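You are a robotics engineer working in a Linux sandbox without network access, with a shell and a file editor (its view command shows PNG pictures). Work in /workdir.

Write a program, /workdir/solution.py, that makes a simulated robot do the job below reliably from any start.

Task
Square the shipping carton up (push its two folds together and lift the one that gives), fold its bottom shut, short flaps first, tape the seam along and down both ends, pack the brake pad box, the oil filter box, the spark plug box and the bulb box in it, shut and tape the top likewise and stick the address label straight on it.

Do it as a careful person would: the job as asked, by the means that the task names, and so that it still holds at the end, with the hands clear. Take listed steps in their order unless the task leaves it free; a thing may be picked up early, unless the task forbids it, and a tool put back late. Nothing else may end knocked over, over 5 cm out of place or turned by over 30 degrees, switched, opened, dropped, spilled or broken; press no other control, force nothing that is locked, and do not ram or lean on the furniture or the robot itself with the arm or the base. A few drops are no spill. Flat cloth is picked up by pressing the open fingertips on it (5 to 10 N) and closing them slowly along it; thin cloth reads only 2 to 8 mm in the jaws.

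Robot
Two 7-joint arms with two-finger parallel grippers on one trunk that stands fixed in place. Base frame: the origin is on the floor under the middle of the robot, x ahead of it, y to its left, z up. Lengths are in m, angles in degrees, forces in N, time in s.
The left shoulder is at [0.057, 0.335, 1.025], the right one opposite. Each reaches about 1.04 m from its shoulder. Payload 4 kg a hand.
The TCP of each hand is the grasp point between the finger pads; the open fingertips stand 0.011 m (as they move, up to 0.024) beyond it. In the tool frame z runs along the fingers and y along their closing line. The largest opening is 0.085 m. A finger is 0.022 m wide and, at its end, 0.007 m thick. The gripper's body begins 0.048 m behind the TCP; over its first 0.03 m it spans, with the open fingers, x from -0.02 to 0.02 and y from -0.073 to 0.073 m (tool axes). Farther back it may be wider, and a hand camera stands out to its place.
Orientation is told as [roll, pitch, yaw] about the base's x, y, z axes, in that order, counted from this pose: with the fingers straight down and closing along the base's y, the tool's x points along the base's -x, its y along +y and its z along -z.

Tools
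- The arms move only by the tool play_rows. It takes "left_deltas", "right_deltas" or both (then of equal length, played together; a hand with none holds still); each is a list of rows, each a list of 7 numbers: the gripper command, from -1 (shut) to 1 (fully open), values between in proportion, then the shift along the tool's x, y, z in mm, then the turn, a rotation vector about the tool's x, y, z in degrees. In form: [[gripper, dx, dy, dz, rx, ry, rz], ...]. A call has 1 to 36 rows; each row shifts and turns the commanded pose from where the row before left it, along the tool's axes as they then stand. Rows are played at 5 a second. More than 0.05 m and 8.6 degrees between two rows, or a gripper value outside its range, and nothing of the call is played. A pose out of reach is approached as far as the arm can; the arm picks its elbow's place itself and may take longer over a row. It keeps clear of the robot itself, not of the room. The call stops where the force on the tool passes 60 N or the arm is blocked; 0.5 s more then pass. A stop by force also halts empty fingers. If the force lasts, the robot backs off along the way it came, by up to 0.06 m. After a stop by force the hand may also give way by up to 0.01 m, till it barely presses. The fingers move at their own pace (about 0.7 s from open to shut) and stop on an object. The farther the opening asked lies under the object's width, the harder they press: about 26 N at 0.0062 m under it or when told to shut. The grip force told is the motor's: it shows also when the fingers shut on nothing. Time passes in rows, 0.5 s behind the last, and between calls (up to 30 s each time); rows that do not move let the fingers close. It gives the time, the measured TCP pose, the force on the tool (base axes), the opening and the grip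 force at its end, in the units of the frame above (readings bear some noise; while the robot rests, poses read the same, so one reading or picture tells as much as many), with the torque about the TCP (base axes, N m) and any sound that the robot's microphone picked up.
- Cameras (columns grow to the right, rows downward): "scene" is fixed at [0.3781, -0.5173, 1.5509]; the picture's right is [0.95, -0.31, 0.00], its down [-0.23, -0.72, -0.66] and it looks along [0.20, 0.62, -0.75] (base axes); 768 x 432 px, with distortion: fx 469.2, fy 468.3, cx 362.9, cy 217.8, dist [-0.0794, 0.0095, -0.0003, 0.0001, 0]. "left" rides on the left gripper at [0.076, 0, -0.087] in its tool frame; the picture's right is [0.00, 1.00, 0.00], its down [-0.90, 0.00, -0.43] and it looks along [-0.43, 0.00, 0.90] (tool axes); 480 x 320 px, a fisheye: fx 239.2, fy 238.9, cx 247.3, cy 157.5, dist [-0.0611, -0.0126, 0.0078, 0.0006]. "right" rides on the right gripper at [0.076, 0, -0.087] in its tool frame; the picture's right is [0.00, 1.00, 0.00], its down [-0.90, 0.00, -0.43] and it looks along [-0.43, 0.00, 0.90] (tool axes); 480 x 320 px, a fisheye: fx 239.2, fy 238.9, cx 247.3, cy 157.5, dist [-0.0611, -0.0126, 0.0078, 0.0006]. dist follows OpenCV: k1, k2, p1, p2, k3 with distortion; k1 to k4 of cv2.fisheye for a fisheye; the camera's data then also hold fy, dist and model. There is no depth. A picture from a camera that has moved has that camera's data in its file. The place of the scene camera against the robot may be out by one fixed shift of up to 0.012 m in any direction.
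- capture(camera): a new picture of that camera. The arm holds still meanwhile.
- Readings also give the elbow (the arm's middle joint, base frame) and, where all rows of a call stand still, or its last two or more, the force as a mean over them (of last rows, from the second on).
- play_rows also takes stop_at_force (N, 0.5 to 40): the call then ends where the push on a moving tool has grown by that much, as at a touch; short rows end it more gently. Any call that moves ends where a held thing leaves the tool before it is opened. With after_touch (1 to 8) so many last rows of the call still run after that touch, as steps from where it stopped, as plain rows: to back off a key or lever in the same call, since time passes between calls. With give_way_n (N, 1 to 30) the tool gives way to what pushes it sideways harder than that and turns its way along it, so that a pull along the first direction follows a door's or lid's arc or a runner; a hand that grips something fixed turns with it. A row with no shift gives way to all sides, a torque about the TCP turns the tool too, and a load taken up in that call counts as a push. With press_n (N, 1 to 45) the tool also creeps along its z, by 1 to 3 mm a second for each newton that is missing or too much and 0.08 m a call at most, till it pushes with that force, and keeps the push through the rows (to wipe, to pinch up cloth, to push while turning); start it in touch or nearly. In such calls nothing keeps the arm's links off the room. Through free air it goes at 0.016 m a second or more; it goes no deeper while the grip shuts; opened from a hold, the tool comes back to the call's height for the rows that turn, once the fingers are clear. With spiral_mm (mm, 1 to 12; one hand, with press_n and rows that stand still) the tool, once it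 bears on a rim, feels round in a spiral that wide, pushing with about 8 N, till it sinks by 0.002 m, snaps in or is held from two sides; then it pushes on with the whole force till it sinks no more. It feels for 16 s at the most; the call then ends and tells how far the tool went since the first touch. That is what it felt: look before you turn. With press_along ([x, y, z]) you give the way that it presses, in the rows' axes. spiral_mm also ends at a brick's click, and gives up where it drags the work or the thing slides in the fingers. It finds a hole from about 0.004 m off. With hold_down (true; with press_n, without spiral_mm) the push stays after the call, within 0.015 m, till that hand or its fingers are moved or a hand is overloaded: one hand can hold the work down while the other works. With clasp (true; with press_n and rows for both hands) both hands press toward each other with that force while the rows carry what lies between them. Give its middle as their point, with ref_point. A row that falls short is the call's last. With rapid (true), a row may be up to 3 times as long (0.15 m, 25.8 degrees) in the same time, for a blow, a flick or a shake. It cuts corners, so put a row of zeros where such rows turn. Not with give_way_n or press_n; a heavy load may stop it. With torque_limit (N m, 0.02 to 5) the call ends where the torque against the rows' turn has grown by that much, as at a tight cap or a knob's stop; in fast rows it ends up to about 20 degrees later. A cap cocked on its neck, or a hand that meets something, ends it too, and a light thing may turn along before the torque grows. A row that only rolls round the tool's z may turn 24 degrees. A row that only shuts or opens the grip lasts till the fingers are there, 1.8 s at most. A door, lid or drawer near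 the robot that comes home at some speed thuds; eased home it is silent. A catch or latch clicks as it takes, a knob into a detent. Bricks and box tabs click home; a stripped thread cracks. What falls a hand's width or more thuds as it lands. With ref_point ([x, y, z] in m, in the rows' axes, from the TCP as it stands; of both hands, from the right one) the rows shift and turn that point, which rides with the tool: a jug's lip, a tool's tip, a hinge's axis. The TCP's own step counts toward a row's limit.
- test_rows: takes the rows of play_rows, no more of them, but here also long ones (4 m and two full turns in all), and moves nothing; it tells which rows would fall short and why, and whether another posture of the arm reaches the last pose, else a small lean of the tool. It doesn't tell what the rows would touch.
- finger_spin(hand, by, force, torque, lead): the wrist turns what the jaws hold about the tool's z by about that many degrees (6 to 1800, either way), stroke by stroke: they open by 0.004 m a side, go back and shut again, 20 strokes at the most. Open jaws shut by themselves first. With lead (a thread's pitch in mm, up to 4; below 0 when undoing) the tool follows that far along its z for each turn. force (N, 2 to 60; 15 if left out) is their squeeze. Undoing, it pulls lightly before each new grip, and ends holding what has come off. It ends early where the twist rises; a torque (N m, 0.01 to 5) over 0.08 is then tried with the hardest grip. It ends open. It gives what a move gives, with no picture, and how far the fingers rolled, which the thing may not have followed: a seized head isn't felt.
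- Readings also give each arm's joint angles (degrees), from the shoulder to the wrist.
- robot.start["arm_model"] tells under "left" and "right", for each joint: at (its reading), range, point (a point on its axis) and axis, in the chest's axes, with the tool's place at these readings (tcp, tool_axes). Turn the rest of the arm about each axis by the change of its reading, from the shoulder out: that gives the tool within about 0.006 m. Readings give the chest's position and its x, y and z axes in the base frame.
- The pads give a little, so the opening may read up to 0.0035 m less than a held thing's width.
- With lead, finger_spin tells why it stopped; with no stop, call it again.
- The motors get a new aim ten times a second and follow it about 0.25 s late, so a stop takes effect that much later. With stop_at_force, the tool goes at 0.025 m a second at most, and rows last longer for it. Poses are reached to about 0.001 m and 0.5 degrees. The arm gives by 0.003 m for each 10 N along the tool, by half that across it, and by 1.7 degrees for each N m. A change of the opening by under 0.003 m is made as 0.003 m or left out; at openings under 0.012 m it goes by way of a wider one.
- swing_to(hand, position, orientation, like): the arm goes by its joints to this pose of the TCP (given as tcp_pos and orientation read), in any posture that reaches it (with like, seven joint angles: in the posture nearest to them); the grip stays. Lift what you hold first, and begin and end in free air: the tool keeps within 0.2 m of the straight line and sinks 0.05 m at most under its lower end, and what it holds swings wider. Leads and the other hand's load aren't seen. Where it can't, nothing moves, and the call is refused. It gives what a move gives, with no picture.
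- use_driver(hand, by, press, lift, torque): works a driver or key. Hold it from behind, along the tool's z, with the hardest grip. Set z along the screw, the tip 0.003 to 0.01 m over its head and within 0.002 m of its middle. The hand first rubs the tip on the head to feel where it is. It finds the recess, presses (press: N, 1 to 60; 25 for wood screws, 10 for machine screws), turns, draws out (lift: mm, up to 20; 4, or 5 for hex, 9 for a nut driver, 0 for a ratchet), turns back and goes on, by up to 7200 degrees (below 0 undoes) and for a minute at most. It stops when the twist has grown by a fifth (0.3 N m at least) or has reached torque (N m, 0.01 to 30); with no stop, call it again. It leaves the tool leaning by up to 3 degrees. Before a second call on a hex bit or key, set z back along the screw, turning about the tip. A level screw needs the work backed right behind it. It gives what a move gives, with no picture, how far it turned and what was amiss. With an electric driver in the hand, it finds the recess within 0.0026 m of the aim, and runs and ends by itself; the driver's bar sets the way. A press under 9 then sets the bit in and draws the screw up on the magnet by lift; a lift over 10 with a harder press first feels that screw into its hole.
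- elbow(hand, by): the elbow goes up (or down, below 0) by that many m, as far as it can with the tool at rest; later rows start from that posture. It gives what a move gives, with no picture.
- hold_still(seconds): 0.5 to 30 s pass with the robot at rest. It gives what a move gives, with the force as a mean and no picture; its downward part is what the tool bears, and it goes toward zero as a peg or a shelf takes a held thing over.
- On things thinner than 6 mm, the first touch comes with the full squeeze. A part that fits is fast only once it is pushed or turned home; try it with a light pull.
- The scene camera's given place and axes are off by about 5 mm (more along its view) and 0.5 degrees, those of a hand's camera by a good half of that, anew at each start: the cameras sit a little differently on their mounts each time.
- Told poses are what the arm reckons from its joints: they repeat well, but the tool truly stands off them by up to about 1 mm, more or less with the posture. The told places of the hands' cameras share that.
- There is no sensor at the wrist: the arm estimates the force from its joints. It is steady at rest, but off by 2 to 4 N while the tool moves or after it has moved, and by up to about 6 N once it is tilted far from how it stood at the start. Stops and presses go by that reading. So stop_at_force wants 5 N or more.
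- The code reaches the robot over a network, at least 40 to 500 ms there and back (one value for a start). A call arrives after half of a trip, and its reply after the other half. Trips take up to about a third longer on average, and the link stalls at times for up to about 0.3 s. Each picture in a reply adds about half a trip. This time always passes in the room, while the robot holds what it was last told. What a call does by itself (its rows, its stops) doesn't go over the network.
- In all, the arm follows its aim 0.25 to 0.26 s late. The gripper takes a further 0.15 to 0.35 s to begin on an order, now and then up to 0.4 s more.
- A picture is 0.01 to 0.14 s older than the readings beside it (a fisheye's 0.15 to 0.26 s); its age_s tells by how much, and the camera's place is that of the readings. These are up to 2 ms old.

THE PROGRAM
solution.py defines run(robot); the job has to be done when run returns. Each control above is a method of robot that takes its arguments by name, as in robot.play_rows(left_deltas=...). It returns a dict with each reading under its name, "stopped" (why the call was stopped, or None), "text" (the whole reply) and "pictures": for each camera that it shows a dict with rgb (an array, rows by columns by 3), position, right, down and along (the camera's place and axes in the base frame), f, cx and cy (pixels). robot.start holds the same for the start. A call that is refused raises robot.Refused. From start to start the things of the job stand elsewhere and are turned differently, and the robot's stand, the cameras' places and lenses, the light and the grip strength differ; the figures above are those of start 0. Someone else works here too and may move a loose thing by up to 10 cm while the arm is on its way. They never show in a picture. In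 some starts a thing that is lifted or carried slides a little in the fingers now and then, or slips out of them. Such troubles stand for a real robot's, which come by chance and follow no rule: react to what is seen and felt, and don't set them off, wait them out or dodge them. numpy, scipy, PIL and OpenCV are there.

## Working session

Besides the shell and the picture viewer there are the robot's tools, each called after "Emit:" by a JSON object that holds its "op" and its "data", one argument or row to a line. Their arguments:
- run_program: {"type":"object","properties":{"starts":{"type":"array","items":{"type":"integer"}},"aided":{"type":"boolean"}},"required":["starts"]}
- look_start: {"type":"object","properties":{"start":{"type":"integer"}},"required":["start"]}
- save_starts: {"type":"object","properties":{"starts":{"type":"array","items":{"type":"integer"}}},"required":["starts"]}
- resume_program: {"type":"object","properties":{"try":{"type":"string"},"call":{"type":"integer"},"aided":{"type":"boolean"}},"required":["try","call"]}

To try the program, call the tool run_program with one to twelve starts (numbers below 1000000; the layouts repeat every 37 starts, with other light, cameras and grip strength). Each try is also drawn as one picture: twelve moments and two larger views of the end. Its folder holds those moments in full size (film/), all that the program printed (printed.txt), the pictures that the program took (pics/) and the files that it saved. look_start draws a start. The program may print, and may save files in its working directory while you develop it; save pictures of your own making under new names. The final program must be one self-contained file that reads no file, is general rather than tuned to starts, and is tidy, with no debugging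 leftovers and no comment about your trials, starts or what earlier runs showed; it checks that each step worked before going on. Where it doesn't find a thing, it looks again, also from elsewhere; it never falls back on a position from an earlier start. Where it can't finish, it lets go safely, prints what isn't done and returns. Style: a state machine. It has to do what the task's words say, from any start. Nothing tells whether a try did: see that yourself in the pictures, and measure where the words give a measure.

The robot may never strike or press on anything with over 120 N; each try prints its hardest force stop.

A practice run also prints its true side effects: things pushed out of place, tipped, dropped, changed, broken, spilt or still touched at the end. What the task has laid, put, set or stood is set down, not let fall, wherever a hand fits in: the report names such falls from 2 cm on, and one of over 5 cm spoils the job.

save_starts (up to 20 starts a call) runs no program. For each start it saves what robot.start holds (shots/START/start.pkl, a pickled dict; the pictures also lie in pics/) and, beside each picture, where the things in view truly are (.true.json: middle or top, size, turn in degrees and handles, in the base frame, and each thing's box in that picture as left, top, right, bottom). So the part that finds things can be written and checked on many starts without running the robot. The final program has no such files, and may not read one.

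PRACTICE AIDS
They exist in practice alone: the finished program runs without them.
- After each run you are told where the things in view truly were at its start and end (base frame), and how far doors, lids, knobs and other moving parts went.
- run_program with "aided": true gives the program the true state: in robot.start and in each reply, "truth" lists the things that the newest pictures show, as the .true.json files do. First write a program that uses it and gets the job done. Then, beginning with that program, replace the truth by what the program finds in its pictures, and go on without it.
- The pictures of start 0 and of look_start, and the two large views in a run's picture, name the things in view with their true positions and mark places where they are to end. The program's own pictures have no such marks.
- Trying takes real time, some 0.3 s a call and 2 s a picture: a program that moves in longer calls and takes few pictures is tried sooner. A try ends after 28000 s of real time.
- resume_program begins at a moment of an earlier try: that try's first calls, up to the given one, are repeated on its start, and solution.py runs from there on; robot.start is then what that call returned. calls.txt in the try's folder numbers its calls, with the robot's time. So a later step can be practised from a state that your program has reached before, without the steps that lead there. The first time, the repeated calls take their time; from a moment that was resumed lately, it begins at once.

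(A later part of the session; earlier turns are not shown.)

```bash
cd /workdir; cat src/paths.py
```

```text
# ---------------------------------------------------------------- the hands' poses for each step

def leaning(x, y, camera=X):
    """Fingers that point down, tipped by these angles toward x and y."""
    return axes([sind(x) / cosd(x), sind(y) / cosd(y), -1], camera)


def surveying(side, middle, turned):
    """A hand high over its half of the table, the camera upright or turned a quarter."""
    eye = vec(middle[0] + 0.1 - turned * (middle[0] - 0.42), middle[1] + 0.27 * side, TABLE + 0.41)
    return looking(eye, middle + (vec(-0.02, 0.14 * side, 0) if turned else vec(0.03, 0.2 * side, 0)),
                   -side * Y if turned else -X)


def viewing(side, middle):
    """A hand that looks down from its own side at the carton, whose middle is given."""
    half_height = middle[2] - TABLE
    return looking(middle + vec(-0.02, 0.2 * side, max(half_height + 0.25, 0.36)), middle - 0.03 * X)


def facing_end(side):
    """A hand that looks at an end wall."""
    return looking(vec(0, side * (HALF_LENGTH + 0.14), 0.15), vec(0, side * HALF_LENGTH, 0))


def on_flat(side, z):
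    """Fingertips over one half of the flat carton."""
    return tip_at(vec(0, 0.115 * side, z), leaning(0, -6 * side), 0.05)


def fold_places(shear):
    """Where the left and the right fold are to be, in the flat carton's frame, once it is open by this angle."""
    left = vec(0, np.interp(shear, [10, 60], [0.185, 0.095]), BOARD)
    return left, left + vec(0, -0.22 - 0.15 * cosd(shear), 0.15 * sind(shear))


def on_fold(side, shear, gap=0.0):
    """A hand that pushes its fold toward the other one, along the carton's diagonal."""
    left, right = fold_places(shear)
    bite = np.interp(shear, [2, 6, 15, 40, 80], [0.008, 0.014, 0.013, 0.007, 0.002]) - gap
    push = bite * unit(left - right) - BOARD * sind(shear) * Y
    if side > 0:
        lean = np.interp(shear, [40, 90], [5, 33])
        return tip_at(vec(0, (left - push)[1], 0.0016 + 0.022 * sind(lean)), leaning(0, -lean, Y), 0.05, x=-0.011)
    return tip_at(right + push - np.interp(shear, [50, 85], [0, 0.005]) * Z, leaning(0, 20), 0.03, y=0.015)


def on_roof(shear, dip, w=0.06):
    """The right hand on the upper wall of the opened carton."""
    return tip_at(fold_places(shear)[1] + vec(0, 0.026, BOARD - dip), leaning(0, 20), w, y=-w / 2)


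def middle_height(roll):
    """The height of the carton's middle as it rolls on the table: 0 is upright, 90 lying, 180 bottom up."""
    return TABLE + HALF_WIDTH * abs(sind(roll)) + max(LID * cosd(roll), -OPEN_END * cosd(roll))


def clasping(side, camera, tilt, gap):
    """A nearly level hand on an end wall, its camera turned from straight up, its wrist tilted toward the camera."""
    up = turn(Y, camera) @ Z
    R = axes(-side * cosd(tilt) * Y - sind(tilt) * up, up)
    return touching(side * (HALF_LENGTH + gap) * Y, side * Y, R, 0.05)


def steering(carton, side, gap):
    """A hand that comes slanting down on an end wall, from its own side however the carton is turned."""
    out = side * carton.R[:, 1]
    return touching(carton.p + (HALF_LENGTH + gap) * out + 0.012 * Z, out, leaning(10, -45 * side, -out), 0.05)


def on_flap(out, angle, radius, R, dip=0.004, aside=0.0, w=0.002):
    """Fingertips on the upper flap of the wall that faces out, so far from its hinge and aside from its middle."""
    hinge = out * (vec(HALF_WIDTH, HALF_LENGTH, 0) - BOARD) + (LONG_HINGE if out[0] else SHORT_HINGE) * Z
    rise, normal = cosd(angle) * Z - sind(angle) * out, sind(angle) * Z + cosd(angle) * out
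    return touching(hinge + radius * rise + (BOARD - dip) * normal + aside * (Y if out[0] else X), normal, R, w)


def on_short_flap(side, angle, dip=0.004):
    """The right hand ends near its hinge and leaning away, which leaves the middle to the left hand."""
    radius, lean = (np.interp(angle, [40, 100], ends) for ends in
                    (([0.055, 0.055], [25, 15]) if side > 0 else ([0.055, 0.03], [25, 50])))
    return on_flap(side * Y, angle, radius, leaning(12, -side * lean), dip, -0.025)


def on_both_short_flaps(w):
    """The left hand, its outer finger staying on the left flap while the inner one opens onto the right flap."""
    return tip_at(vec(-0.025, 0.042, SHORT_HINGE - 0.018), leaning(12, -13), w, y=-w / 2)


def on_long_flap(side, angle, dip=0.004):
    """The left hand takes the near long flap, the right hand the far one."""
    radius = np.interp(angle, [0, 35], [0.066, 0.047])
    return on_flap(-side * X, angle, radius, leaning(16, -32 * side), dip, -0.025 if side > 0 else -0.07)


def astride_seam(z, w):
    """The left hand with a finger on each long flap, at the end that the tape reaches last."""
    return tip_at(vec(0, 0.085, LID + z), leaning(0, -25, -Y), w, x=-0.011)


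def beside_seam(z):
    """The left hand on the far long flap, out of the tape gun's way."""
    return touching(vec(0.066, 0.06, LID + z), Z, leaning(-24, -19), 0.002)


def behind_gun(z):
    """The left hand in the middle of the lid, where the carton cannot spin round it."""
    return touching(vec(0.02, -0.005, LID + z), Z, leaning(-19, -22), 0.002)


GUN_GRIP = Pose([-0.1825, 0.0335, 0], leaning(30, 0), 0)
GUN_HEIGHT, GUN_ALOFT = TABLE + 0.029, TABLE + 0.34
GUN_PARTS = [(Pose([0, 0, 0]), (0.024, 0.024, 0.058)), (Pose([-0.147, 0.0335, 0]), (0.294, HANDLE, 0.03)),
             *((level(-0.103, 0.0605, 0, yaw), (0.104, 0.04, 0.058)) for yaw in (0, 45, 90, 135))]


def low_way(start, end):
    """The gun's way between two poses: close over the table, so that it does not fall far if it slips."""
    return [gun + (TABLE + 0.04 - min((gun @ part @ cuboid(size))[..., 2].min() for part, size in GUN_PARTS)) * Z
            for gun in (start, *between(start, end, 8))]


def by_tail(slope, roll):
    """The right hand on the end of the handle, which slopes down to the roller; roll turns the hand on itself."""
    hand = leaning(40 + slope * 2 / 3, 0, Z) @ turn(Z, roll)
    return Pose([-0.255 * cosd(slope), GUN_GRIP.p[1], 0.255 * sind(slope)], hand)


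def by_roller(grip, seen):
    """The grip, shifted so that it has the roller where the grip seen has it."""
    return Pose(grip.R @ seen.R.T @ seen.p, grip.R, 0)


def gun_at(y, z, lean):
    """The gun with its roller in the seam's plane, so far over the lid, and its handle leaning ahead."""
    return Pose([0, y, LID + z], turn(X, -lean) @ axes(-X, -Z))


def gun_on(y, z, lean, normal):
    """The gun with its roller pressed on a face. Arm and wrist give way, so it is led deeper by as much."""
    gun = gun_at(y, z, lean) + ROLLER * normal
    lever, force = gun.R @ GUN_GRIP.p, -TAPE_FORCE * normal
    return gun + 0.0005 * force + 0.044 * np.cross(np.cross(lever, force), lever)


# The gun's way round the carton, as (y, z, lean).
TAPE_FORCE = 8
TAPE_APPROACH = [(-0.17, -0.048, 0), (-0.14, -0.06, -30)]
FIRST_END = [(-HALF_LENGTH, -0.062, -30), (-HALF_LENGTH, -0.03, -28), (-HALF_LENGTH, -0.005, -25)]
FIRST_CORNER = [(-0.112, 0.013, -20), (-0.101, 0.014, -12)]
SEAM_START = [(-0.097, 0, -10), (-0.05, 0, 5)]
SEAM_REST = [(-0.05, 0, 5), (0.01, 0, 18), (0.06, 0, 33), (0.108, 0, 50)]
LAST_CORNER = [(0.124, 0.008, 54), (0.128, -0.006, 54)]
LAST_END = [(HALF_LENGTH, -0.011, 54), (HALF_LENGTH, -0.03, 54), (HALF_LENGTH, -0.062, 54)]
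TAPE_CUT = [(0.14, -0.062, 50), (0.21, -0.045, 30), (0.17, 0.065, 45)]
TAPE_RETURN = [(0.11, 0.068, 50), (0.03, 0.068, 30), (-0.05, 0.068, 5), (-0.17, 0.068, 0)]
TAPE_WAY = TAPE_APPROACH + FIRST_END + SEAM_START + SEAM_REST + LAST_END + TAPE_CUT + TAPE_RETURN

PINCH_DEPTH = 0.013


def pinching(pitch, skewed, w, depth=PINCH_DEPTH):
    """The left hand on the label's end, skewed to its length; the frame lies at that end, x along the label."""
    return tip_at(depth * X, turn(Y, pitch) @ turn(Z, skewed) @ axes(X, -Y), w)


def laying_label(angle, skewed):
    """The held end of the label comes down on an arc round the place of its free end."""
    end = vec(HALF_WIDTH / 2, 0.145 * cosd(angle) - LABEL[0] / 2, LID + 0.002 + 0.145 * sind(angle))
    pitch = np.interp(angle, [4, 45], [25, 12])
    return Pose(end + 0.011 * sind(pitch) * abs(sind(skewed)) * Z, turn(Z, -90)) @ pinching(pitch, skewed, 0, 0)


def dabbing(y, z):
    """The right hand's fingertips over the label."""
    return touching(vec(HALF_WIDTH / 2, y, LID + z), Z, leaning(0, 25, Y), 0.035)
```

```bash
cd /workdir; cat src/job.py
```

```text
# ---------------------------------------------------------------- the job

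class Job:
    """The states of the job. Each returns the next state, or raises Trouble and is then begun anew."""

    def __init__(self, robot):
        self.arms = Arms(robot)
        self.eyes = Eyes(robot, self.arms)
        self.edge = self.wall = self.lane = self.berth = None
        self.carton = self.gun = self.gun_home = self.grip = self.label = self.way = None
        self.boxes, self.shear, self.skewed, self.upright, self.on_face = {}, 0, 0, False, False

    # ------------------------------------------------------------ helpers

    @staticmethod
    def paths(frame, pose, values):
        """Both hands' paths through pose(side, value), given in the frame."""
        return {hand: [frame @ pose(side, value) for value in values] for hand, side in SIDE.items()}

    def come_down(self, height, **paths):
        """Brings the hands to the start of their paths from a safe height."""
        self.arms.reach(**{hand: [path[0].at_height(max(height, path[0].p[2])), *path] for hand, path in paths.items()})
        self.arms.move(speed=0.12, wait=0.2, **{hand: path[0] for hand, path in paths.items()})

    def go_up(self, height, *hands):
        self.arms.move(**{hand: self.arms.aim[hand].at_height(max(height, self.arms.aim[hand].p[2]))
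                          for hand in hands or SIDE})

    def blocks(self, but=None):
        """The things on the left of the table, as (pose, size)."""
        return [(self.label + -0.003 * Z, (*LABEL, 0.01)), (self.label.at_height(TABLE + FEEDER[2] / 2), FEEDER),
                (Pose([0, self.wall + 0.5, 0]), (4, 1, 4)), *(box for name, box in self.boxes.items() if name != but)]

    def find_boxes(self):
        self.boxes = {name: self.eyes.box(name, pose) for name, (pose, _) in self.boxes.items()}

    def choose_lane(self):
        """The carton is worked on midway between the tape gun and the things on the left."""
        self.lane = (rightmost(self.blocks()) + (self.gun @ gun_shape())[..., 1].max() + 0.017) / 2

    def best_way(self, ways, *blocks):
        """The best of the ways that there are to handle any one box; empty if there is none."""
        blocks = [*blocks, (self.carton, 2 * vec(HALF_WIDTH, HALF_LENGTH, OPEN_END))]
        found = [way for name, box in self.boxes.items() for way in ways(name, *box, blocks + self.blocks(but=name))]
        return max(found, key=lambda way: way[0], default=())[1:]

    def close_in(self, name, hand):
        """Brings the left hand down to a box, after a last look at it."""
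        pose, size = self.boxes[name]
        self.arms.move(left=[hand.back(0.08), hand.back(0.05)], speed=0.12, wait=0.2)
        self.eyes.expect(name, box_patch(self.eyes.view('left'), name, pose), pose @ cuboid(size), 0.003)
        if self.arms.move(left=hand, touch=10):
            raise Trouble(f'something is in the way of the {name}')

    def right_hand_aside(self):
        self.arms.reach(right=viewing(-1, self.carton.at_height(0.79).p) + -0.12 * Y)

    def look(self):
        """Finds the standing carton; returns the angles of its upper flaps."""
        self.carton, flaps = self.eyes.carton(self.carton, fit_standing)
        return flaps

    def roll(self, start, end, camera, tilts, lift):
        """Clasps the end walls and rolls the carton about its length."""
        begin = self.carton.at_height(0)
        goal = level(self.edge + 0.11, self.lane, 0)

        def pose(side, share, gap, rise):
            roll, (x, y, _) = start + share * (end - start), begin.p + share * (goal.p - begin.p)
            hand = clasping(side, roll + camera, np.interp(share, [0, 1], tilts), gap) + turn(Y, roll) @ (0.008 * Z)
            return level(x, y, middle_height(roll) + rise, (1 - share) * begin.yaw) @ hand

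        def paths(*stations):
            return {hand: [pose(side, *station) for station in stations] for hand, side in SIDE.items()}

        carried = [(share, -0.006, lift) for share in np.linspace(0, 1, abs(end - start) // 6)]
        self.come_down(1.04, **paths((0, 0.02, 0), *carried))
        self.arms.move(**paths((0, -0.006, 0)), speed=0.03)
        self.arms.move(**paths(*carried), speed=0.1)
        self.arms.move(**paths((1, -0.006, 0), (1, 0.02, 0)), speed=0.04)
        self.carton = goal.at_height(middle_height(end))
        self.go_up(1.04)

    def place(self, depth, y, yaw):
        """Sees to it that the carton stands so far from the table's edge, lifting it by its end walls."""
        def paths(*stations):
            return {hand: [steering(carton, side, gap) for carton, gap in stations] for hand, side in SIDE.items()}

        for _ in range(4):
            flaps = self.look()
            start, goal = self.carton, level(self.edge + depth, y, self.carton.p[2], yaw)
            if steps(start, goal, 0.012, 3) == 1:
                return flaps
            carried = [(carton + 0.006 * Z, -0.007) for carton in [start, *between(start, goal, 8)]]
            self.come_down(1.02, **paths((start, 0.022), *carried))
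            self.arms.move(**paths((start, -0.007)), speed=0.03)
            self.arms.move(**paths(*carried, (goal, -0.007)), speed=0.07)
            self.arms.move(**paths((goal, 0.022)), speed=0.04)
            self.carton = goal
            self.go_up(1.04)
        raise Trouble('the carton does not go where it is put')

    def hold_lid(self, pose):
        self.arms.move(speed=0.07, left=[self.arms.aim['left'] + 0.036 * Z,
                                         *(self.carton @ pose(z) for z in (0.022, -0.014))])

    def taping_way(self, grip):
        return [self.carton @ gun_at(*station) @ grip for station in TAPE_WAY]

    def make_ready(self, way):
        """If the right arm is in no posture to lead the gun along the way, it takes one high over the table."""
        if self.arms.strain('right', way) > 6:
            self.go_up(1.17, 'right')
            self.come_down(1.17, right=way)

    def lead_gun(self, stations, speed):
        self.arms.move(right=[self.carton @ gun_at(*station) @ self.grip for station in stations], speed=speed)

    def roller(self):
        """Where the held gun's roller is, in the carton's frame."""
        return (self.carton.inv() @ self.arms.pose('right') @ self.grip.inv()).p

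    def lay_tape(self, stations, normal):
        """Runs the roller over one face. At each station it makes up for how the gun has moved in the fingers."""
        def hand(station, deeper):
            return self.carton @ (gun_on(*station, normal) + -deeper * normal) @ self.grip

        self.arms.move(right=hand(stations[0], 0), speed=0.035)
        for here, there in zip(stations, stations[1:]):
            seen, lifted = by_roller(self.grip, self.eyes.gun_grip()), []
            if np.linalg.norm(seen.p - self.grip.p) > 0.009:
                lifted.append(hand(here, -0.012))
                self.grip = seen
                lifted.append(hand(here, -0.012))
            play = np.clip(ROLLER - normal @ (self.roller() - gun_at(*here).p), -0.003, 0.016)
            self.arms.move(right=[*lifted, hand(here, play), hand(there, play)], speed=0.04)

    def lift_gun(self, grip, way):
        """Picks the gun up, in a posture that is fit for the hand's further way."""
        hand = self.gun @ grip
        self.come_down(0.9, right=[(hand + 0.06 * Z).jaws(0.06), hand, *way])
        self.eyes.expect('tape gun', gun_patch(self.eyes.view('right'), self.gun), self.gun @ gun_shape(self.on_face))
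        self.arms.move(right=hand.jaws(0.06), speed=0.06)
        self.arms.grasp('right', 'tape gun', 0, HANDLE)
        self.arms.move(right=hand + 0.04 * Z, speed=0.05)

    def turn_gun_over(self):
        """Lets a gun that has fallen on its face hang by its tail, and lays it down the other way over."""
        aloft = (self.gun @ by_tail(0, 0)).at_height(GUN_ALOFT)
        self.lift_gun(by_tail(0, 0) + -0.004 * Z, [aloft])
        self.arms.move(right=aloft, speed=0.15)
        gun = level(0.84, (self.gun_home @ (-0.1 * X))[1], GUN_HEIGHT)
        way = [gun @ by_tail(slope, 180) for slope in range(60, -1, -10)]
        self.come_down(GUN_ALOFT, right=way)
        self.arms.move(right=way, speed=0.06)
        self.let_go_of_gun()

    def set_gun_down(self):
        grip = self.eyes.gun_grip()
        way = [gun @ grip for gun in low_way(self.arms.aim['right'] @ grip.inv(), self.gun_home)]
        self.make_ready(way)
        self.arms.move(right=way, speed=0.1)
        self.arms.move(right=self.gun_home @ grip, touch=15)
        self.let_go_of_gun()

    def let_go_of_gun(self):
        self.arms.release('right', 0.06)
        self.go_up(0.95, 'right')

    # ------------------------------------------------------------ states

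    def survey(self):
        self.edge, self.carton, self.gun, self.label, self.boxes = self.eyes.survey()
        self.gun_home = self.gun
        self.wall = max(pose.p[1] for pose, _ in self.boxes.values()) + 0.115
        self.arms.kin['left'].elbow_limit = max(0.4, self.wall - 0.065)
        self.choose_lane()
        return self.lay_out

    def check_boxes(self):
        """Looks whether a box has been moved into the way."""
        self.right_hand_aside()
        self.find_boxes()
        self.choose_lane()
        return self.lay_out

    def lay_out(self):
        """Slides the flat carton to where both folds have room for a hand."""
        flat, (self.shear,) = self.eyes.carton(self.carton, fit_lying)
        self.carton = flat
        if self.shear > 83:
            self.carton = flat.at_height(middle_height(90))
            return self.stand
        if self.shear > 15:
            return self.square
        blocks = self.blocks() + [(self.gun @ part, size) for part, size in GUN_PARTS]
        hands = [on_fold(side, 2, 0.02) for side in SIDE.values()]
        points = np.concatenate([borders(flat_shape()).reshape(-1, 3), *(hand @ hand_points(hand.w) for hand in hands)])
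        ideal = vec(self.edge + 0.125, self.lane + 0.015, TABLE)

        def merit(place):
            room = min(clearance(place @ points, blocks), 0.015)
            return room + 3 * min(room - 0.004, 0) - np.linalg.norm(place.p - ideal) / 12 - abs(place.yaw) / 2000

        goal = max((level(*ideal + vec(x, y, 0), yaw) for x in (-0.04, -0.02, 0, 0.02)
                    for y in np.linspace(-0.04, 0.04, 17) for yaw in (-10, 0, 10)), key=merit)
        if merit(flat) > merit(goal) - 0.005 or steps(flat, goal, 0.004, 2) == 1:
            return self.square
        self.come_down(0.9, **self.paths(flat, on_flat, [0.04]))
        self.eyes.expect('carton', self.eyes.view('left').patch('brown', flat.p, 0.2), flat @ flat_shape())
        self.arms.move(**self.paths(flat, on_flat, [0]), speed=0.05)
        self.arms.move(speed=0.06, spin=15, **{hand: [place @ on_flat(side, 0) for place in between(flat, goal, 3)]
                                               for hand, side in SIDE.items()})
        self.carton = goal
        self.go_up(0.85)
        return self.lay_out

    def square(self):
        """Pushes the folds together, lifts the right one and breaks the creases, so that the carton stays square."""
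        arms, start = self.arms, self.shear if self.shear > 15 else 2
        flat = self.carton @ Pose(-np.mean(fold_places(start), 0) * Y)
        self.come_down(0.9, **{hand: [flat @ on_fold(side, start, 0.02) + 0.055 * Z, flat @ on_fold(side, 94)]
                               for hand, side in SIDE.items()})
        self.eyes.expect('carton', self.eyes.view('left').patch('brown', flat.p, 0.2), self.carton @ lying_shape(start))
        if arms.move(**self.paths(flat, lambda side, gap: on_fold(side, start, gap) + 0.004 * Z, [0.02]), touch=15):
            raise Trouble('something lies beside the folds')
        arms.move(**self.paths(flat, lambda side, gap: on_fold(side, start, gap), [0.02, 0]), speed=0.06)
        arms.move(**self.paths(flat, on_fold, np.linspace(start + 3, 94, 29)))
        arms.move(right=[flat @ on_roof(96, 0.011, w) for w in np.linspace(0.03, 0.06, 7)], speed=0.04)
        arms.move(left=[arms.aim['left'] + vec(0, 0.02, 0.02), arms.aim['left'] + vec(0, 0.10, 0.24)])
        arms.move(right=[flat @ on_roof(shear, np.interp(shear, [100, 130], [0.011, 0.004]))
                         for shear in np.linspace(96, 131, 12)])
        arms.pause(10)
        arms.move(right=[flat @ on_roof(shear, 0.004) for shear in np.linspace(131, 90, 12)])
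        arms.move(right=[flat @ on_roof(85, -0.008), flat @ on_roof(80, -0.05)], speed=0.04)
        self.carton = flat @ Pose(-0.015 * Y)
        return self.check_boxes

    def stand(self):
        """Stands the carton bottom up."""
        self.carton, roll = self.eyes.carton(self.carton, partial(fit_rolled, False))
        if roll == 180:
            return self.fold
        self.roll(90, 180, -70, (22, 3), 0.008)
        return self.stand

    def fold(self):
        """Folds the short flaps in, keeps them down with one hand and folds the long flaps over them."""
        near, _, far, _ = self.look()
        if min(near, far) > 35:
            return self.take_gun
        arms, carton = self.arms, self.carton
        above = carton.p[2] + OPEN_END + 0.05
        if max(near, far) < 25:
            self.come_down(above, **{hand: [carton @ on_short_flap(side, 0, -0.025), carton @ on_short_flap(side, 100)]
                                     for hand, side in SIDE.items()})
            arms.move(**self.paths(carton, on_short_flap, np.linspace(0, 100, 13)))
            arms.move(left=[carton @ on_both_short_flaps(w) for w in np.linspace(0.002, OPEN, 14)])
        for hand, dip in (('right', 0.017), ('left', 0.011)):
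            self.go_up(above, hand)
            path = [carton @ on_long_flap(SIDE[hand], angle) for angle in np.linspace(0, 90, 12)]
            self.come_down(above, **{hand: [carton @ on_long_flap(SIDE[hand], 0, -0.02), *path]})
            arms.move(**{hand: [*path, carton @ on_long_flap(SIDE[hand], 90, dip)]})
        arms.pause(6)
        arms.move(**self.paths(carton, on_long_flap, np.linspace(80, 30, 6)))
        self.go_up(above)
        return self.fold

    def take_gun(self):
        """Moves and turns the carton so that both arms reach all of its seam, and picks up the tape gun."""
        y = np.clip(-0.06, self.lane - 0.035, max(self.lane, rightmost(self.blocks()) - 0.21))
        self.place(max(0.115, 0.61 - self.edge), y, np.interp(y, [-0.14, -0.06, 0], [41, 49, 52]))
        self.gun, self.on_face = self.eyes.gun(self.gun)
        way = [gun @ GUN_GRIP for gun in low_way(self.gun, self.carton @ gun_at(*TAPE_WAY[0]))]
        self.lift_gun(GUN_GRIP, way + self.taping_way(GUN_GRIP) + way[::-1])
        self.arms.move(right=way, speed=0.1)
        self.grip = self.eyes.gun_grip()
        if steps(self.grip, GUN_GRIP, 0.012, 15) > 1:
            raise Trouble('the tape gun has shifted in the fingers')
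        self.make_ready(self.taping_way(self.grip))
        return self.tape

    def tape(self):
        """Holds the long flaps shut and runs the gun up one end, along the seam and down the other end."""
        arms, carton = self.arms, self.carton
        press = [carton @ astride_seam(z, w) for z, w in
                 ((0.09, OPEN), (0.014, OPEN), (0.008, 0.065), (0.002, 0.045), (-0.014, 0.045))]
        arms.reach(left=[*press, carton @ beside_seam(0), carton @ behind_gun(0)])
        arms.move(left=press, speed=0.05)
        self.lead_gun(TAPE_APPROACH, 0.12)
        self.lay_tape(FIRST_END, -Y)
        self.lead_gun(FIRST_CORNER, 0.035)
        self.lay_tape(SEAM_START, Z)
        self.hold_lid(beside_seam)
        self.lay_tape(SEAM_REST, Z)
        self.hold_lid(behind_gun)
        self.lead_gun(LAST_CORNER, 0.035)
        self.lay_tape(LAST_END, Y)
        return self.leave_seam

    def leave_seam(self):
        """Takes both hands off the carton, from wherever the gun has got to. Pulling it away cuts the tape."""
        arms, carton, (_, y, z) = self.arms, self.carton, self.roller()
        if y > 0.09 and z < LID - 0.02:
            self.lead_gun(TAPE_CUT[:1], 0.06)
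            way_back = TAPE_CUT + TAPE_RETURN
        else:
            arms.move(right=arms.aim['right'] + carton.R @ vec(0, np.sign(y) * 0.02, max(0, LID + 0.068 - z)), speed=0.06)
            way_back = [station for station in TAPE_RETURN if station[0] < y] + TAPE_RETURN[-1:]
        if arms.aim['left'].p[2] < carton.p[2] + LID + 0.1:
            arms.move(left=[arms.aim['left'] + 0.036 * Z, carton @ beside_seam(0.06),
                            carton @ beside_seam(0.15) + 0.2 * Y])
        self.lead_gun(way_back, 0.12)
        return self.put_gun_back

    def put_gun_back(self):
        """Sees to it that the tape gun lies as it was found, also if it has slipped out of the fingers."""
        if 'right' in self.arms.holding:
            self.set_gun_down()
        under_hand = self.gun_home + (self.arms.aim['right'].p - self.gun_home @ GUN_GRIP.p)
        self.gun, self.on_face = self.eyes.gun(under_hand.at_height(GUN_HEIGHT))
        if self.on_face:
            self.turn_gun_over()
        elif steps(self.gun, self.gun_home, 0.03, 10) > 1:
            self.lift_gun(GUN_GRIP, [gun @ GUN_GRIP for gun in low_way(self.gun, self.gun_home)])
        else:
            return self.check_tape
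        return self.put_gun_back

    def check_tape(self):
        if min(self.look()) < 70:
            return self.fold
        self.place(0.12, self.lane, 0)
        taped = self.eyes.taped(self.carton)
        self.go_up(self.carton.p[2] + 0.22)
        if not taped:
            return self.take_gun
        return self.take_label if self.upright else self.turn_over

    def turn_over(self):
        """Rolls the carton onto its taped bottom."""
        self.carton, roll = self.eyes.carton(self.carton, partial(fit_rolled, True))
        if roll == 0:
            self.upright = True
            return self.take_box
        self.roll(roll, 0, 15, (np.interp(roll, [0, 180], [24, -25]), 24), 0.025)
        return self.turn_over

    def take_box(self):
        """Picks up the box that is easiest to take, with the carton well within the left arm's reach."""
        arms = self.arms
        self.look()
        if self.berth is None or self.carton.p[0] > max(0.6, self.edge + 0.092):
            self.berth = self.berth or rightmost(self.boxes.values()) - HALF_LENGTH - 0.055
            self.place(0.08, self.berth, 0)
        self.right_hand_aside()
        self.find_boxes()
        if not (best := self.best_way(box_grips)):
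            return self.free_box
        name, grip, held = best
        width = self.boxes[name][1][1]
        over, place = (self.carton @ hand for hand in packing(name, width, held))
        aloft = Pose([min(grip.p[0], over.p[0] + 0.04), grip.back(0.08).p[1], over.p[2]], grip.R, grip.w)
        self.way = [*between(aloft.jaws(None), over, 2), place]
        arms.reach(left=[aloft, grip.back(0.08), grip, aloft, *self.way])
        self.close_in(name, grip)
        arms.grasp('left', name, held.w, width)
        arms.move(left=[arms.aim['left'].back(0.08), aloft.jaws(None)], speed=0.12)
        return self.pack_box

    def free_box(self):
        """Draws a box into the open, when the fingers have room at none."""
        brink = Pose([self.edge - 0.5, 0, TABLE]), (1, 4, 0.024)
        name, start, end = self.best_way(box_drags, brink)
        self.arms.reach(left=[start.back(0.08).at_height(0.98), start.back(0.08), start, end])
        self.close_in(name, start + 0.004 * Z)
        self.arms.move(left=[start, start, end, end, end.back(0.02)], speed=0.03)
        self.go_up(0.98, 'left')
        return self.take_box

    def pack_box(self):
        """Sets the box down in the carton."""
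        arms, name = self.arms, self.arms.holding.get('left')
        if not name:
            return self.check_packed
        halfway, over, place = self.way
        arms.move(left=[halfway, over], speed=0.15)
        arms.move(left=[place + 0.055 * Z, place], touch=8)
        if arms.aim['left'].p[2] > place.p[2] + 0.045:
            raise Trouble(f'the {name} does not go in')
        arms.release('left', place.w + 0.011)
        arms.move(left=arms.aim['left'] + 0.055 * Z, speed=0.05)
        arms.move(left=over, speed=0.15)
        return self.check_packed

    def check_packed(self):
        for name in self.eyes.contents(self.carton):
            self.boxes.pop(name, None)
        return self.take_box if self.boxes else self.fold

    def take_label(self):
        """Pinches the end that stands out from the feeder and peels the label off."""
        arms = self.arms
        self.look()
        self.label = self.eyes.label(self.label)
        end = self.label @ Pose([-LABEL[0] / 2, 0, 0.005])
        self.skewed = np.clip(self.label.yaw, -8, 15) - self.label.yaw  # keeps the wrist off wall and carton
        grip, lifted = end @ pinching(20, self.skewed, 0.03), end @ pinching(12, self.skewed, 0) + 0.17 * Z
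        self.come_down(0.95, left=[end @ pinching(20, self.skewed, 0.03, -0.02), grip, lifted,
                                   *(self.carton @ laying_label(angle, self.skewed) for angle in (70, 4))])
        arms.move(left=grip, speed=0.05)
        arms.grasp('left', 'label', 0, 0)
        arms.move(left=lifted, speed=0.08)
        return self.stick_label

    def stick_label(self):
        """Lays the label along the far half of the lid, free end first, and dabs it down."""
        arms, carton, skewed = self.arms, self.carton, self.skewed
        if 'left' not in arms.holding:
            return self.take_label
        arms.reach(right=[carton @ dabbing(-0.15, 0.12), carton @ dabbing(0.07, 0)])
        for _ in range(3):
            arms.move(left=carton @ laying_label(45, skewed) + 0.06 * Z, speed=0.15, wait=1)
            aside = free_end(self.eyes.view('right'), carton)
            if aside is None:
                arms.release('left', 0.012)
                raise Trouble('the label is not in the fingers')
            if abs(aside) < 0.002:
                break
            skewed -= np.degrees(aside / 0.145)
        arms.move(left=[carton @ laying_label(angle, skewed) for angle in (45, 35, 25, 15, 4)], speed=0.05)
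        arms.move(right=[carton @ dabbing(-0.03, 0.02), carton @ dabbing(-0.03, -0.01)], speed=0.1)
        arms.move(left=carton @ laying_label(6, skewed))
        arms.release('left', 0.012)
        arms.move(left=arms.aim['left'] + 0.05 * Y, speed=0.03)
        arms.move(left=arms.aim['left'] + vec(0, 0.03, 0.15))
        arms.move(right=[carton @ dabbing(y, z) for y in (-0.03, 0, 0.03, 0.05, 0.072, -0.05, -0.072)
                         for z in (0.02, -0.008, -0.008, 0.02)], speed=0.08)
        self.go_up(1.0)
        return self.check_label

    def check_label(self):
        self.right_hand_aside()
        place = self.carton @ level(HALF_WIDTH / 2, 0, LID, 90)
        if abs(wrap(self.eyes.label(place).yaw - place.yaw, 180)) > 5:
            print('Not done: the label sticks askew.')
        return None

    # ------------------------------------------------------------ when something went wrong

    def recover(self, state):
        """Takes the hands out of the work and names the state to begin again with."""
        if state in (self.tape, self.leave_seam) and 'right' in self.arms.holding:
            return self.leave_seam
        for hand in SIDE:
            with suppress(Trouble):
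                away = self.arms.aim[hand].back(0 if hand in self.arms.holding else 0.03)
                height = 0 if self.arms.holding.get(hand) == 'tape gun' else 1.05
                self.arms.move(speed=0.1, **{hand: [away, away.at_height(max(height, away.p[2]))]})
        if state in (self.take_gun, self.tape, self.leave_seam):
            return self.put_gun_back
        return self.check_boxes if state == self.square else state

    def give_up(self, state):
        """Puts down what the hands hold, where they took it."""
        for hand in list(self.arms.holding):
            with suppress(Trouble):
                source = self.arms.taken_at[hand]
                self.come_down(1.05, **{hand: [source + 0.05 * Z, source]})
                self.arms.move(touch=10, **{hand: source})
                self.arms.release(hand, min(OPEN, self.arms.pose(hand).w + 0.015))
                self.go_up(1.05, hand)
        print(f'Not done: the job from the step "{state.__name__.replace("_", " ")}" on.')

    def work(self, state):
        visits = Counter()
        while state:
            step = state.__name__, self.upright, len(self.boxes)
            visits[step] += 1
            if visits[step] > MAX_VISITS:
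                return self.give_up(state)
            try:
                state = state()
            except Trouble as trouble:
                print(f'{state.__name__}: {trouble}')
                state = self.recover(state)


def run(robot):
    job = Job(robot)
    job.work(job.survey)
```

```bash
cd /workdir; cat src/eyes.py src/grips.py src/shapes.py src/fits.py
```

```text
class Eyes:
    """Finds the things of the job with the two hands' cameras."""

    def __init__(self, robot, arms):
        self.robot, self.arms = robot, arms
        self.grey, self.mount = {}, {hand: np.zeros(6) for hand in SIDE}

    def view(self, hand):
        picture = self.robot.capture(camera=hand)['pictures'][hand]
        return View(picture, self.grey[hand], self.mount[hand], self.arms.pose(hand).w)

    def views(self, **poses):
        self.arms.reach(wait=0.4, **poses)
        return [self.view(hand) for hand in poses]

    def find(self, what, near, stations, fit):
        """Looks from stations(near) until fit(views, near) is sure of the thing, from elsewhere if it is not."""
        offsets = [vec(0, 0, 0), vec(-0.06, 0, 0.06), vec(0.02, 0, 0.03)]
        for _ in range(4):
            views = self.views(**{hand: station + offsets[0] for hand, station in stations(near).items()})
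            pose, form, match = fit(views, near)
            if match < 0.5:
                offsets = offsets[1:] + offsets[:1]
            elif np.linalg.norm(pose.p - near.p) < 0.025:
                return pose, form
            else:
                near = pose
        raise Trouble(f'the {what} is not to be seen')

    def survey(self):
        """The table's near edge, and the poses of carton, tape gun, label and boxes."""
        first = [View(self.robot.start['pictures'][hand]) for hand in SIDE]
        self.grey = {hand: view.grey for hand, view in zip(SIDE, first)}
        edge = table_edge(first)
        flat = level(edge + 0.16, fit_flat(first, level(edge + 0.16, 0, TABLE))[0].p[1], TABLE)
        second, turned = (self.views(**{hand: surveying(side, flat.p, quarter) for hand, side in SIDE.items()})
                          for quarter in (False, True))
        carton = self.calibrate(fit_flat(second, flat)[0], first, second, turned)
        gun = fit_gun(second[1:], flat + vec(0.21, -0.38, GUN_HEIGHT - TABLE))[0]
        label = fit_label(second[:1], flat + vec(0.17, 0.3, FEEDER[2]))[0]
        boxes = {name: fit_box(name, [second[0], turned[0]], flat + vec(-0.04, 0.33, 0))[:2] for name in BOXES}
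        return edge, carton, gun, label, boxes

    def calibrate(self, flat, *pairs):
        """Works out how the cameras sit on their mounts from pairs of views of the flat carton."""
        patches = [view.patch('brown', flat.p, 0.15) for pair in pairs for view in pair]
        points = borders(flat_shape(), 16)

        def pixels(x):
            mounts = list(x[3:].reshape(2, 6)) * len(pairs)
            return [patch.view.project(level(x[0], x[1], TABLE, x[2]) @ points, mount)
                    for patch, mount in zip(patches, mounts)]

        spread = np.r_[0.02, 0.02, 5, ([0.0015] * 3 + [0.0025] * 3) * 2]
        x, share = fit_outline(patches, pixels, np.r_[flat.p[:2], flat.yaw, np.zeros(12)], spread)
        if share < 0.8:
            return flat
        self.mount = dict(zip(SIDE, x[3:].reshape(2, 6)))
        for pair in pairs:
            for hand, view in zip(SIDE, pair):
                view.mount = self.mount[hand]
        return level(x[0], x[1], TABLE, x[2])

    def carton(self, near, fit):
        return self.find('carton', near, lambda pose: {hand: viewing(side, pose.at_height(max(pose.p[2], 0.79)).p)
                                                       for hand, side in SIDE.items()}, fit)

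    def gun(self, near):
        def stations(pose):
            middle = pose @ vec(-0.19, 0.04, 0)
            return {'right': looking(middle + 0.29 * Z, middle)}
        return self.find('tape gun', near, stations, fit_gun)

    def gun_grip(self):
        for _ in range(2):
            grip, match = fit_gun_grip(self.view('right'), self.arms.pose('right'))
            if match > 0.6:
                return grip
        raise Trouble('the tape gun sits badly in the hand')

    def box(self, name, near):
        return self.find(name, near, lambda pose: {'left': looking(pose.p + vec(0.02, -0.04, 0.31), pose.p)},
                         partial(fit_box, name))

    def contents(self, carton):
        """The boxes that show in the open carton."""
        found = set()
        for view in self.views(**{hand: viewing(side, carton.p) for hand, side in SIDE.items()}):
            inside = Patch(view, view.clear).drawn(view.project(borders(carton @ cuboid((0.15, 0.22, 0.1)))))
            found |= {name for name in BOXES if (grow(view.coloured(BOXES[name][0]), -1) & inside).sum() > 60}
        return found

    def label(self, near):
        return self.find('label', near, lambda pose: {'left': looking(pose.p + 0.24 * Z, pose.p)}, fit_label)[0]

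    def taped(self, carton):
        """Whether tape covers all of the seam and runs down both ends."""
        views = self.views(**{hand: carton @ facing_end(side) for hand, side in SIDE.items()})
        return all(taped_spots(*seen, carton).all() for seen in zip(views, SIDE.values()))

    def expect(self, what, patch, faces, play=0.005):
        """The last look before a touch."""
        if patch.astray(faces, play) > 0.04:
            raise Trouble(f'the {what} is not where it was')


def hand_points(w):
    """Points on the outside of the fingers, their links and the camera."""
    tip = tip_reach(w)
    profile = [(w / 2, tip), (w / 2 + 0.007, tip), (w / 2 + 0.009, tip - 0.03), (w / 2 + 0.031, tip - 0.048),
               (0.06 + 0.15 * w, -0.085)]
    finger = np.concatenate([np.linspace(a, b, 6) for a, b in zip(profile, profile[1:])])
    return np.array([(x, side * y, z) for y, z in finger for side in (1, -1) for x in (-0.011, 0, 0.011)]
                    + [(x, y, -0.083) for x in (-0.053, 0.063, 0.097) for y in (-0.015, 0.015)])


def clearance(points, blocks):
    """The least distance of the points from blocks, given as (pose, size); below 0 inside."""
    gaps = [abs(pose.inv() @ points) - np.divide(size, 2) for pose, size in blocks]
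    return min((np.linalg.norm(np.maximum(gap, 0), axis=-1) + np.minimum(gap.max(-1), 0)).min() for gap in gaps)


def rightmost(blocks):
    return min((pose @ cuboid(size))[..., 1].min() for pose, size in blocks)


def box_grips(name, pose, size, blocks):
    """The ways to take a box across its width for which the hand has room.

    Each is (merit, name, the hand's pose, the hand's pose in the frame of the box's foot once it is held).
    """
    length, width, height = size
    depth = min(height - 0.006, 0.024)
    for yaw in range(0, 360, 90 if length - width < 0.002 else 180):
        foot = pose.turned(Z, yaw).at_height(TABLE)
        for offset in np.linspace(-1, 1, 5) * (length / 2 - 0.022):
            pitch = max(5, np.degrees((abs(SLOTS[name][1]) - offset - 0.048) / 0.11))  # away from the carton's end wall
            held = tip_at(vec(offset, 0, height - depth + 0.008 * sind(pitch)), leaning(-pitch, 0), width - 0.0035)
            hand = foot @ held.jaws(width + 0.01)
            room = min(clearance(hand.back(d) @ hand_points(hand.w), blocks) for d in np.arange(0, 0.09, 0.01))
            if room > 0.005:
                yield min(room, 0.012) - abs(offset) / 8 - 0.004 * (wrap(foot.yaw + 20) / 120) ** 4, name, hand, held


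def box_drags(name, pose, size, blocks):
    """The ways to draw a box along the table with the fingertips on its top, each as (merit, name, start, end)."""
    for quarter, camera, lean, distance in product(range(4), (1, -1), (15, 30, 45), (0.035, 0.06)):
        out = pose.turned(Z, 90 * quarter).R[:, 0]
        spot = pose.p + (size[2] / 2 - 0.002) * Z - (size[quarter % 2] / 2 - 0.006) * out  # so far back, it won't tip
        hand = touching(spot, Z, axes(-cosd(lean) * Z - sind(lean) * out, camera * out), 0.02)
        shift = distance * out
        path = [*between(hand.back(0.09), hand, 9), *between(hand, hand + shift, 4)]
        room = min(0.012, clearance((pose + shift) @ borders(cuboid(size)), blocks),
                   *(clearance(place @ hand_points(hand.w), blocks) for place in path))
        freed = any(box_grips(name, pose + shift, size, blocks))
        yield room + 0.01 * freed + 0.002 * hand.R[0, 0] - lean / 30000 - distance / 100, name, hand, hand + shift


def packing(name, width, held):
    """The hand with a box over the carton, and in the box's slot, where it leans to keep its links off the wall."""
    side, y = SLOTS[name]
    over = level(0, 0.035, OPEN_END + 0.04, -90 * np.sign(y))
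    foot = Pose([0, y, 2 * BOARD - LID + 0.002 + width / 2 * sind(17)], over.R)
    hand = foot.turned(Y, -17 * side) @ held
    outmost = max(side * (hand @ hand_points(width + 0.007))[:, 0])
    return over @ held, hand + side * (HALF_WIDTH - 2 * BOARD - outmost) * X


# ---------------------------------------------------------------- the things' shapes, as four-cornered faces

def prism(ring, shift):
    """The faces of a convex prism over a ring of points."""
    ring = np.array(ring, float)
    after = np.roll(ring, -1, 0)
    base = np.stack([ring[:-1], ring[1:], ring[-2::-1], ring[:0:-1]], 1)[:len(ring) // 2 - 1]
    return np.concatenate([np.stack([ring, after, after + shift, ring + shift], 1), base, base + shift])


def cuboid(size, middle=np.zeros(3)):
    return prism(middle + np.array([[1, 1, -1], [-1, 1, -1], [-1, -1, -1], [1, -1, -1]]) * size / 2, size[2] * Z)


def carton_shape(upper=(0, 0, 0, 0), lower=0, shear=90):
    """The carton with its flaps folded in by these angles; upper goes -x, -y, +x, +y."""
    across, along = (HALF_WIDTH - BOARD) * vec(sind(shear), -cosd(shear), 0), (HALF_LENGTH - BOARD) * Y
    corners = [along - across, -along - across, across - along, across + along]
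    faces = []
    for a, b, hinge, angle in zip(corners, corners[1:] + corners[:1], (LONG_HINGE, SHORT_HINGE) * 2, upper):
        run = unit(b - a)
        out = np.cross(run, Z)
        panels = [(-hinge * Z, Z, 2 * hinge, 0)]
        panels += [(hinge * end, cosd(fold) * end - sind(fold) * out, FLAP, 0.002)
                   for end, fold in ((Z, angle), (-Z, lower))]
        for root, rise, height, inset in panels:
            foot = np.array([a + inset * run, b - inset * run]) + root + BOARD / 2 * out
            middle = np.concatenate([foot, foot[::-1] + height * rise])
            faces += [middle + side * BOARD / 2 * np.cross(run, rise) for side in (1, -1)]
    return np.array(faces)


def lying_shape(shear):
    """The carton on its long wall; the frame lies on the table under its middle."""
    return Pose((BOARD + (HALF_WIDTH - BOARD) * sind(shear)) * Z, turn(Y, -90)) @ carton_shape(shear=shear)


def flat_shape():
    return lying_shape(2)


def gun_shape(on_face=False):
    """The tape gun's red parts, hub and handle; its frame lies in the roller, x away from the handle.

    If it lies on its face, the hub is on the handle's other side and a plate hides some of both.
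    """
    y, arc, front = (0.007, np.linspace(-156, -24, 8), -0.18) if on_face else (0.06, range(0, 360, 20), -0.1627)
    hub = [[-0.1045 + 0.0357 * cosd(a), y + 0.0357 * sind(a), 0.0256] for a in arc]
    handle = cuboid((front + 0.2947, HANDLE, 0.030), vec((front - 0.2947) / 2, 0.0335, -0.008 * on_face))
    return np.concatenate([prism(hub, 0.002 * Z), handle])


def label_shape():
    return cuboid((*LABEL, 0))[-1:]


def table_edge(views):
    """The x at which the dark floor gives way to the table."""
    xs = np.arange(0.33, 0.6, 0.002)
    spots = np.stack(np.meshgrid(xs, np.linspace(-0.35, 0.42, 60), TABLE, indexing='ij'), -1)[:, :, 0]
    grey = [np.where(view.clear & (view.saturation < 0.2), view.value, np.nan) for view in views]
    values = np.hstack([at_pixels(image, view.project(spots)) for image, view in zip(grey, views)])
    return xs[2 + np.argmax(np.nan_to_num(values[4:] - values[:-4]).sum(1))]


def fit_flat(views, near):
    return locate([view.patch('brown', near.p, 0.2) for view in views], flat_shape, near, range(-30, 31, 15))


def fit_lying(views, near):
    patches = [view.patch('brown', near.p + 0.05 * Z, 0.18) for view in views]
    return locate(patches, lying_shape, near, (-15, 0, 15), [[2], [25], [50], [70], [90]], [10])


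def fit_standing(views, near):
    """Also gives the angles of the upper flaps."""
    lower = 90 if near.p[2] < middle_height(90) else 0
    flaps = [(0, 0, 0, 0), (0, 45, 0, 45), (0, 90, 50, 90), (50, 90, 0, 90), (50, 90, 50, 90), (90, 90, 90, 90)]
    return locate([view.patch('brown', near.p, 0.16) for view in views], lambda *upper: carton_shape(upper, lower),
                  near, (-20, 0, 20), flaps, [6] * 4)


def fit_rolled(taped, views, near):
    """Also tells how far the open carton is rolled over. Once taped, it stands upright if no tape shows on top."""
    patches = [view.patch('brown', near.p, 0.18) for view in views]
    fits = []
    for roll in (90, 180):
        faces = carton_shape(lower=90 * taped) @ turn(Y, roll).T
        pose, _, match = locate(patches, lambda: faces, near.at_height(middle_height(roll)), (-20, 0, 20))
        fits.append((pose, roll, match))
    pose, roll, match = max(fits, key=lambda fit: fit[2])
    far_halves = [taped_spots(view, -side, pose) for view, side in zip(views, SIDE.values())]  # free of glare
    if taped and roll == 180 and np.mean(far_halves) < 0.5:
        return pose.at_height(middle_height(0)), 0, match
    return pose, roll, match


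def gun_patch(view, near):
    return view.patch('red', near @ vec(-0.17, 0.04, 0), 0.22)


def fit_gun(views, near):
    """Also tells whether the gun lies on its face."""
    patches = [gun_patch(view, near) for view in views]
    fits = []
    for on_face in (False, True):
        pose, _, match = locate(patches, lambda: gun_shape(on_face), near, range(0, 360, 12))
        fits.append((pose, on_face, match))
    return max(fits, key=lambda fit: fit[2])


def fit_gun_grip(view, hand):
    """The hand's pose on the gun, which may have drooped or slid between the pads, and how well it matches."""
    def grip(x):
        return GUN_GRIP.turned(Y, -x[3]) + vec(x[0], 0, x[2])

    def pixels(x):
        return [view.project(hand @ (grip(x) + x[1] * Y).inv() @ borders(gun_shape()))]

    red, chroma = view.coloured('red'), view.saturation * view.value
    red &= chroma > 0.55 * np.median(np.r_[chroma[red], 0])
    patch = Patch(view, filled([blob for blob in blobs(grow(grow(red, -2), 2)) if len(blob) > 150], red.shape))
    guesses = [vec(x, 0, z, droop) for x in (-0.03, -0.015, 0) for z in (0, 0.012, 0.026) for droop in range(-15, 16, 3)]
    guess = max(guesses, key=lambda x: patch.overlap(pixels(x)[0]) - 5 * x[2])
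    x = fit_outline([patch], pixels, guess, vec(0.02, 0.003, 0.001, 10), (20, 8, 3))[0]
    return grip(x), patch.overlap(pixels(x)[0])


def taped_spots(view, side, carton):
    """For spots on half of the seam and down one end: whether they are redder than the board beside them."""
    line = [(0, side * y, LID) for y in np.arange(0.005, 0.1, 0.015)]
    line += [(0, side * HALF_LENGTH, LID - z) for z in (0.012, 0.03, 0.047)]
    redness = np.log(cv2.blur(view.rgb[..., 0] / view.rgb[..., 2], (5, 5)))
    across = at_pixels(redness, view.project(carton @ (vec(*line)[:, None] + np.outer([-0.012, 0.012, -0.05, 0.05], X))))
    return across[:, :2].max(1) - across[:, 2:].max(1) > 0.2


def label_patch(view, near):
    return Patch(view, view.around(view.coloured('white') & view.within(near.p, 0.105), near.p, 0.08))


def fit_label(views, near):
    for _ in range(2):
        near, _, match = locate([label_patch(view, near) for view in views], label_shape, near, range(-45, 46, 15))
    return near, (), match


def free_end(view, carton):
    """How far beside its place on the lid the free end of the label hangs; None if no label hangs there."""
    z = carton.p[2] + LID + 0.06
    white = grow(view.coloured('white') & view.clear, -1)
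    if white.any():
        x, y, _ = (carton.inv() @ view.on_level(np.argwhere(white)[:, ::-1], z) - 0.041 * X).T
        over = (abs(x) < 0.085) & (abs(y) < HALF_LENGTH)
        if over.sum() > 1500:
            end = over & (y < np.percentile(y[over], 2) + 0.025)
            return np.percentile(x[end], [2, 98]).mean()
    return None


def box_patch(view, name, near, glare=False):
    """A box's colour; with glare, also the pale spots that adjoin it."""
    mask = view.around(view.coloured(BOXES[name][0]), near.p, 0.2)
    if glare and mask.any():
        middle = view.on_level(np.argwhere(mask).mean(0)[::-1], near.p[2])[0]
        whole = mask | view.pale(view.within(middle, 0.045).sum())
        labels = cv2.connectedComponents(grow(whole, 1).astype(np.uint8))[1]
        mask = whole & np.isin(labels, labels[mask]) & view.within(middle, 0.075)
    return Patch(view, hull(mask))


def fit_box(name, views, near):
    """Also gives the box's size as it lies, for it may have tipped onto its side."""
    (length, width, height), fits = BOXES[name][1], []
    for glare in (False, True):
        patches = [box_patch(view, name, near, glare) for view in views]
        for size, likelihood in (((length, width, height), 1), ((length, height, width), 0.93)):
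            middle = near.at_height(TABLE + size[2] / 2)
            pose, _, match = locate(patches, lambda: cuboid(size), middle, range(0, 180, 15))
            fits.append((pose, size, match * likelihood))
    return max(fits, key=lambda fit: fit[2])
```

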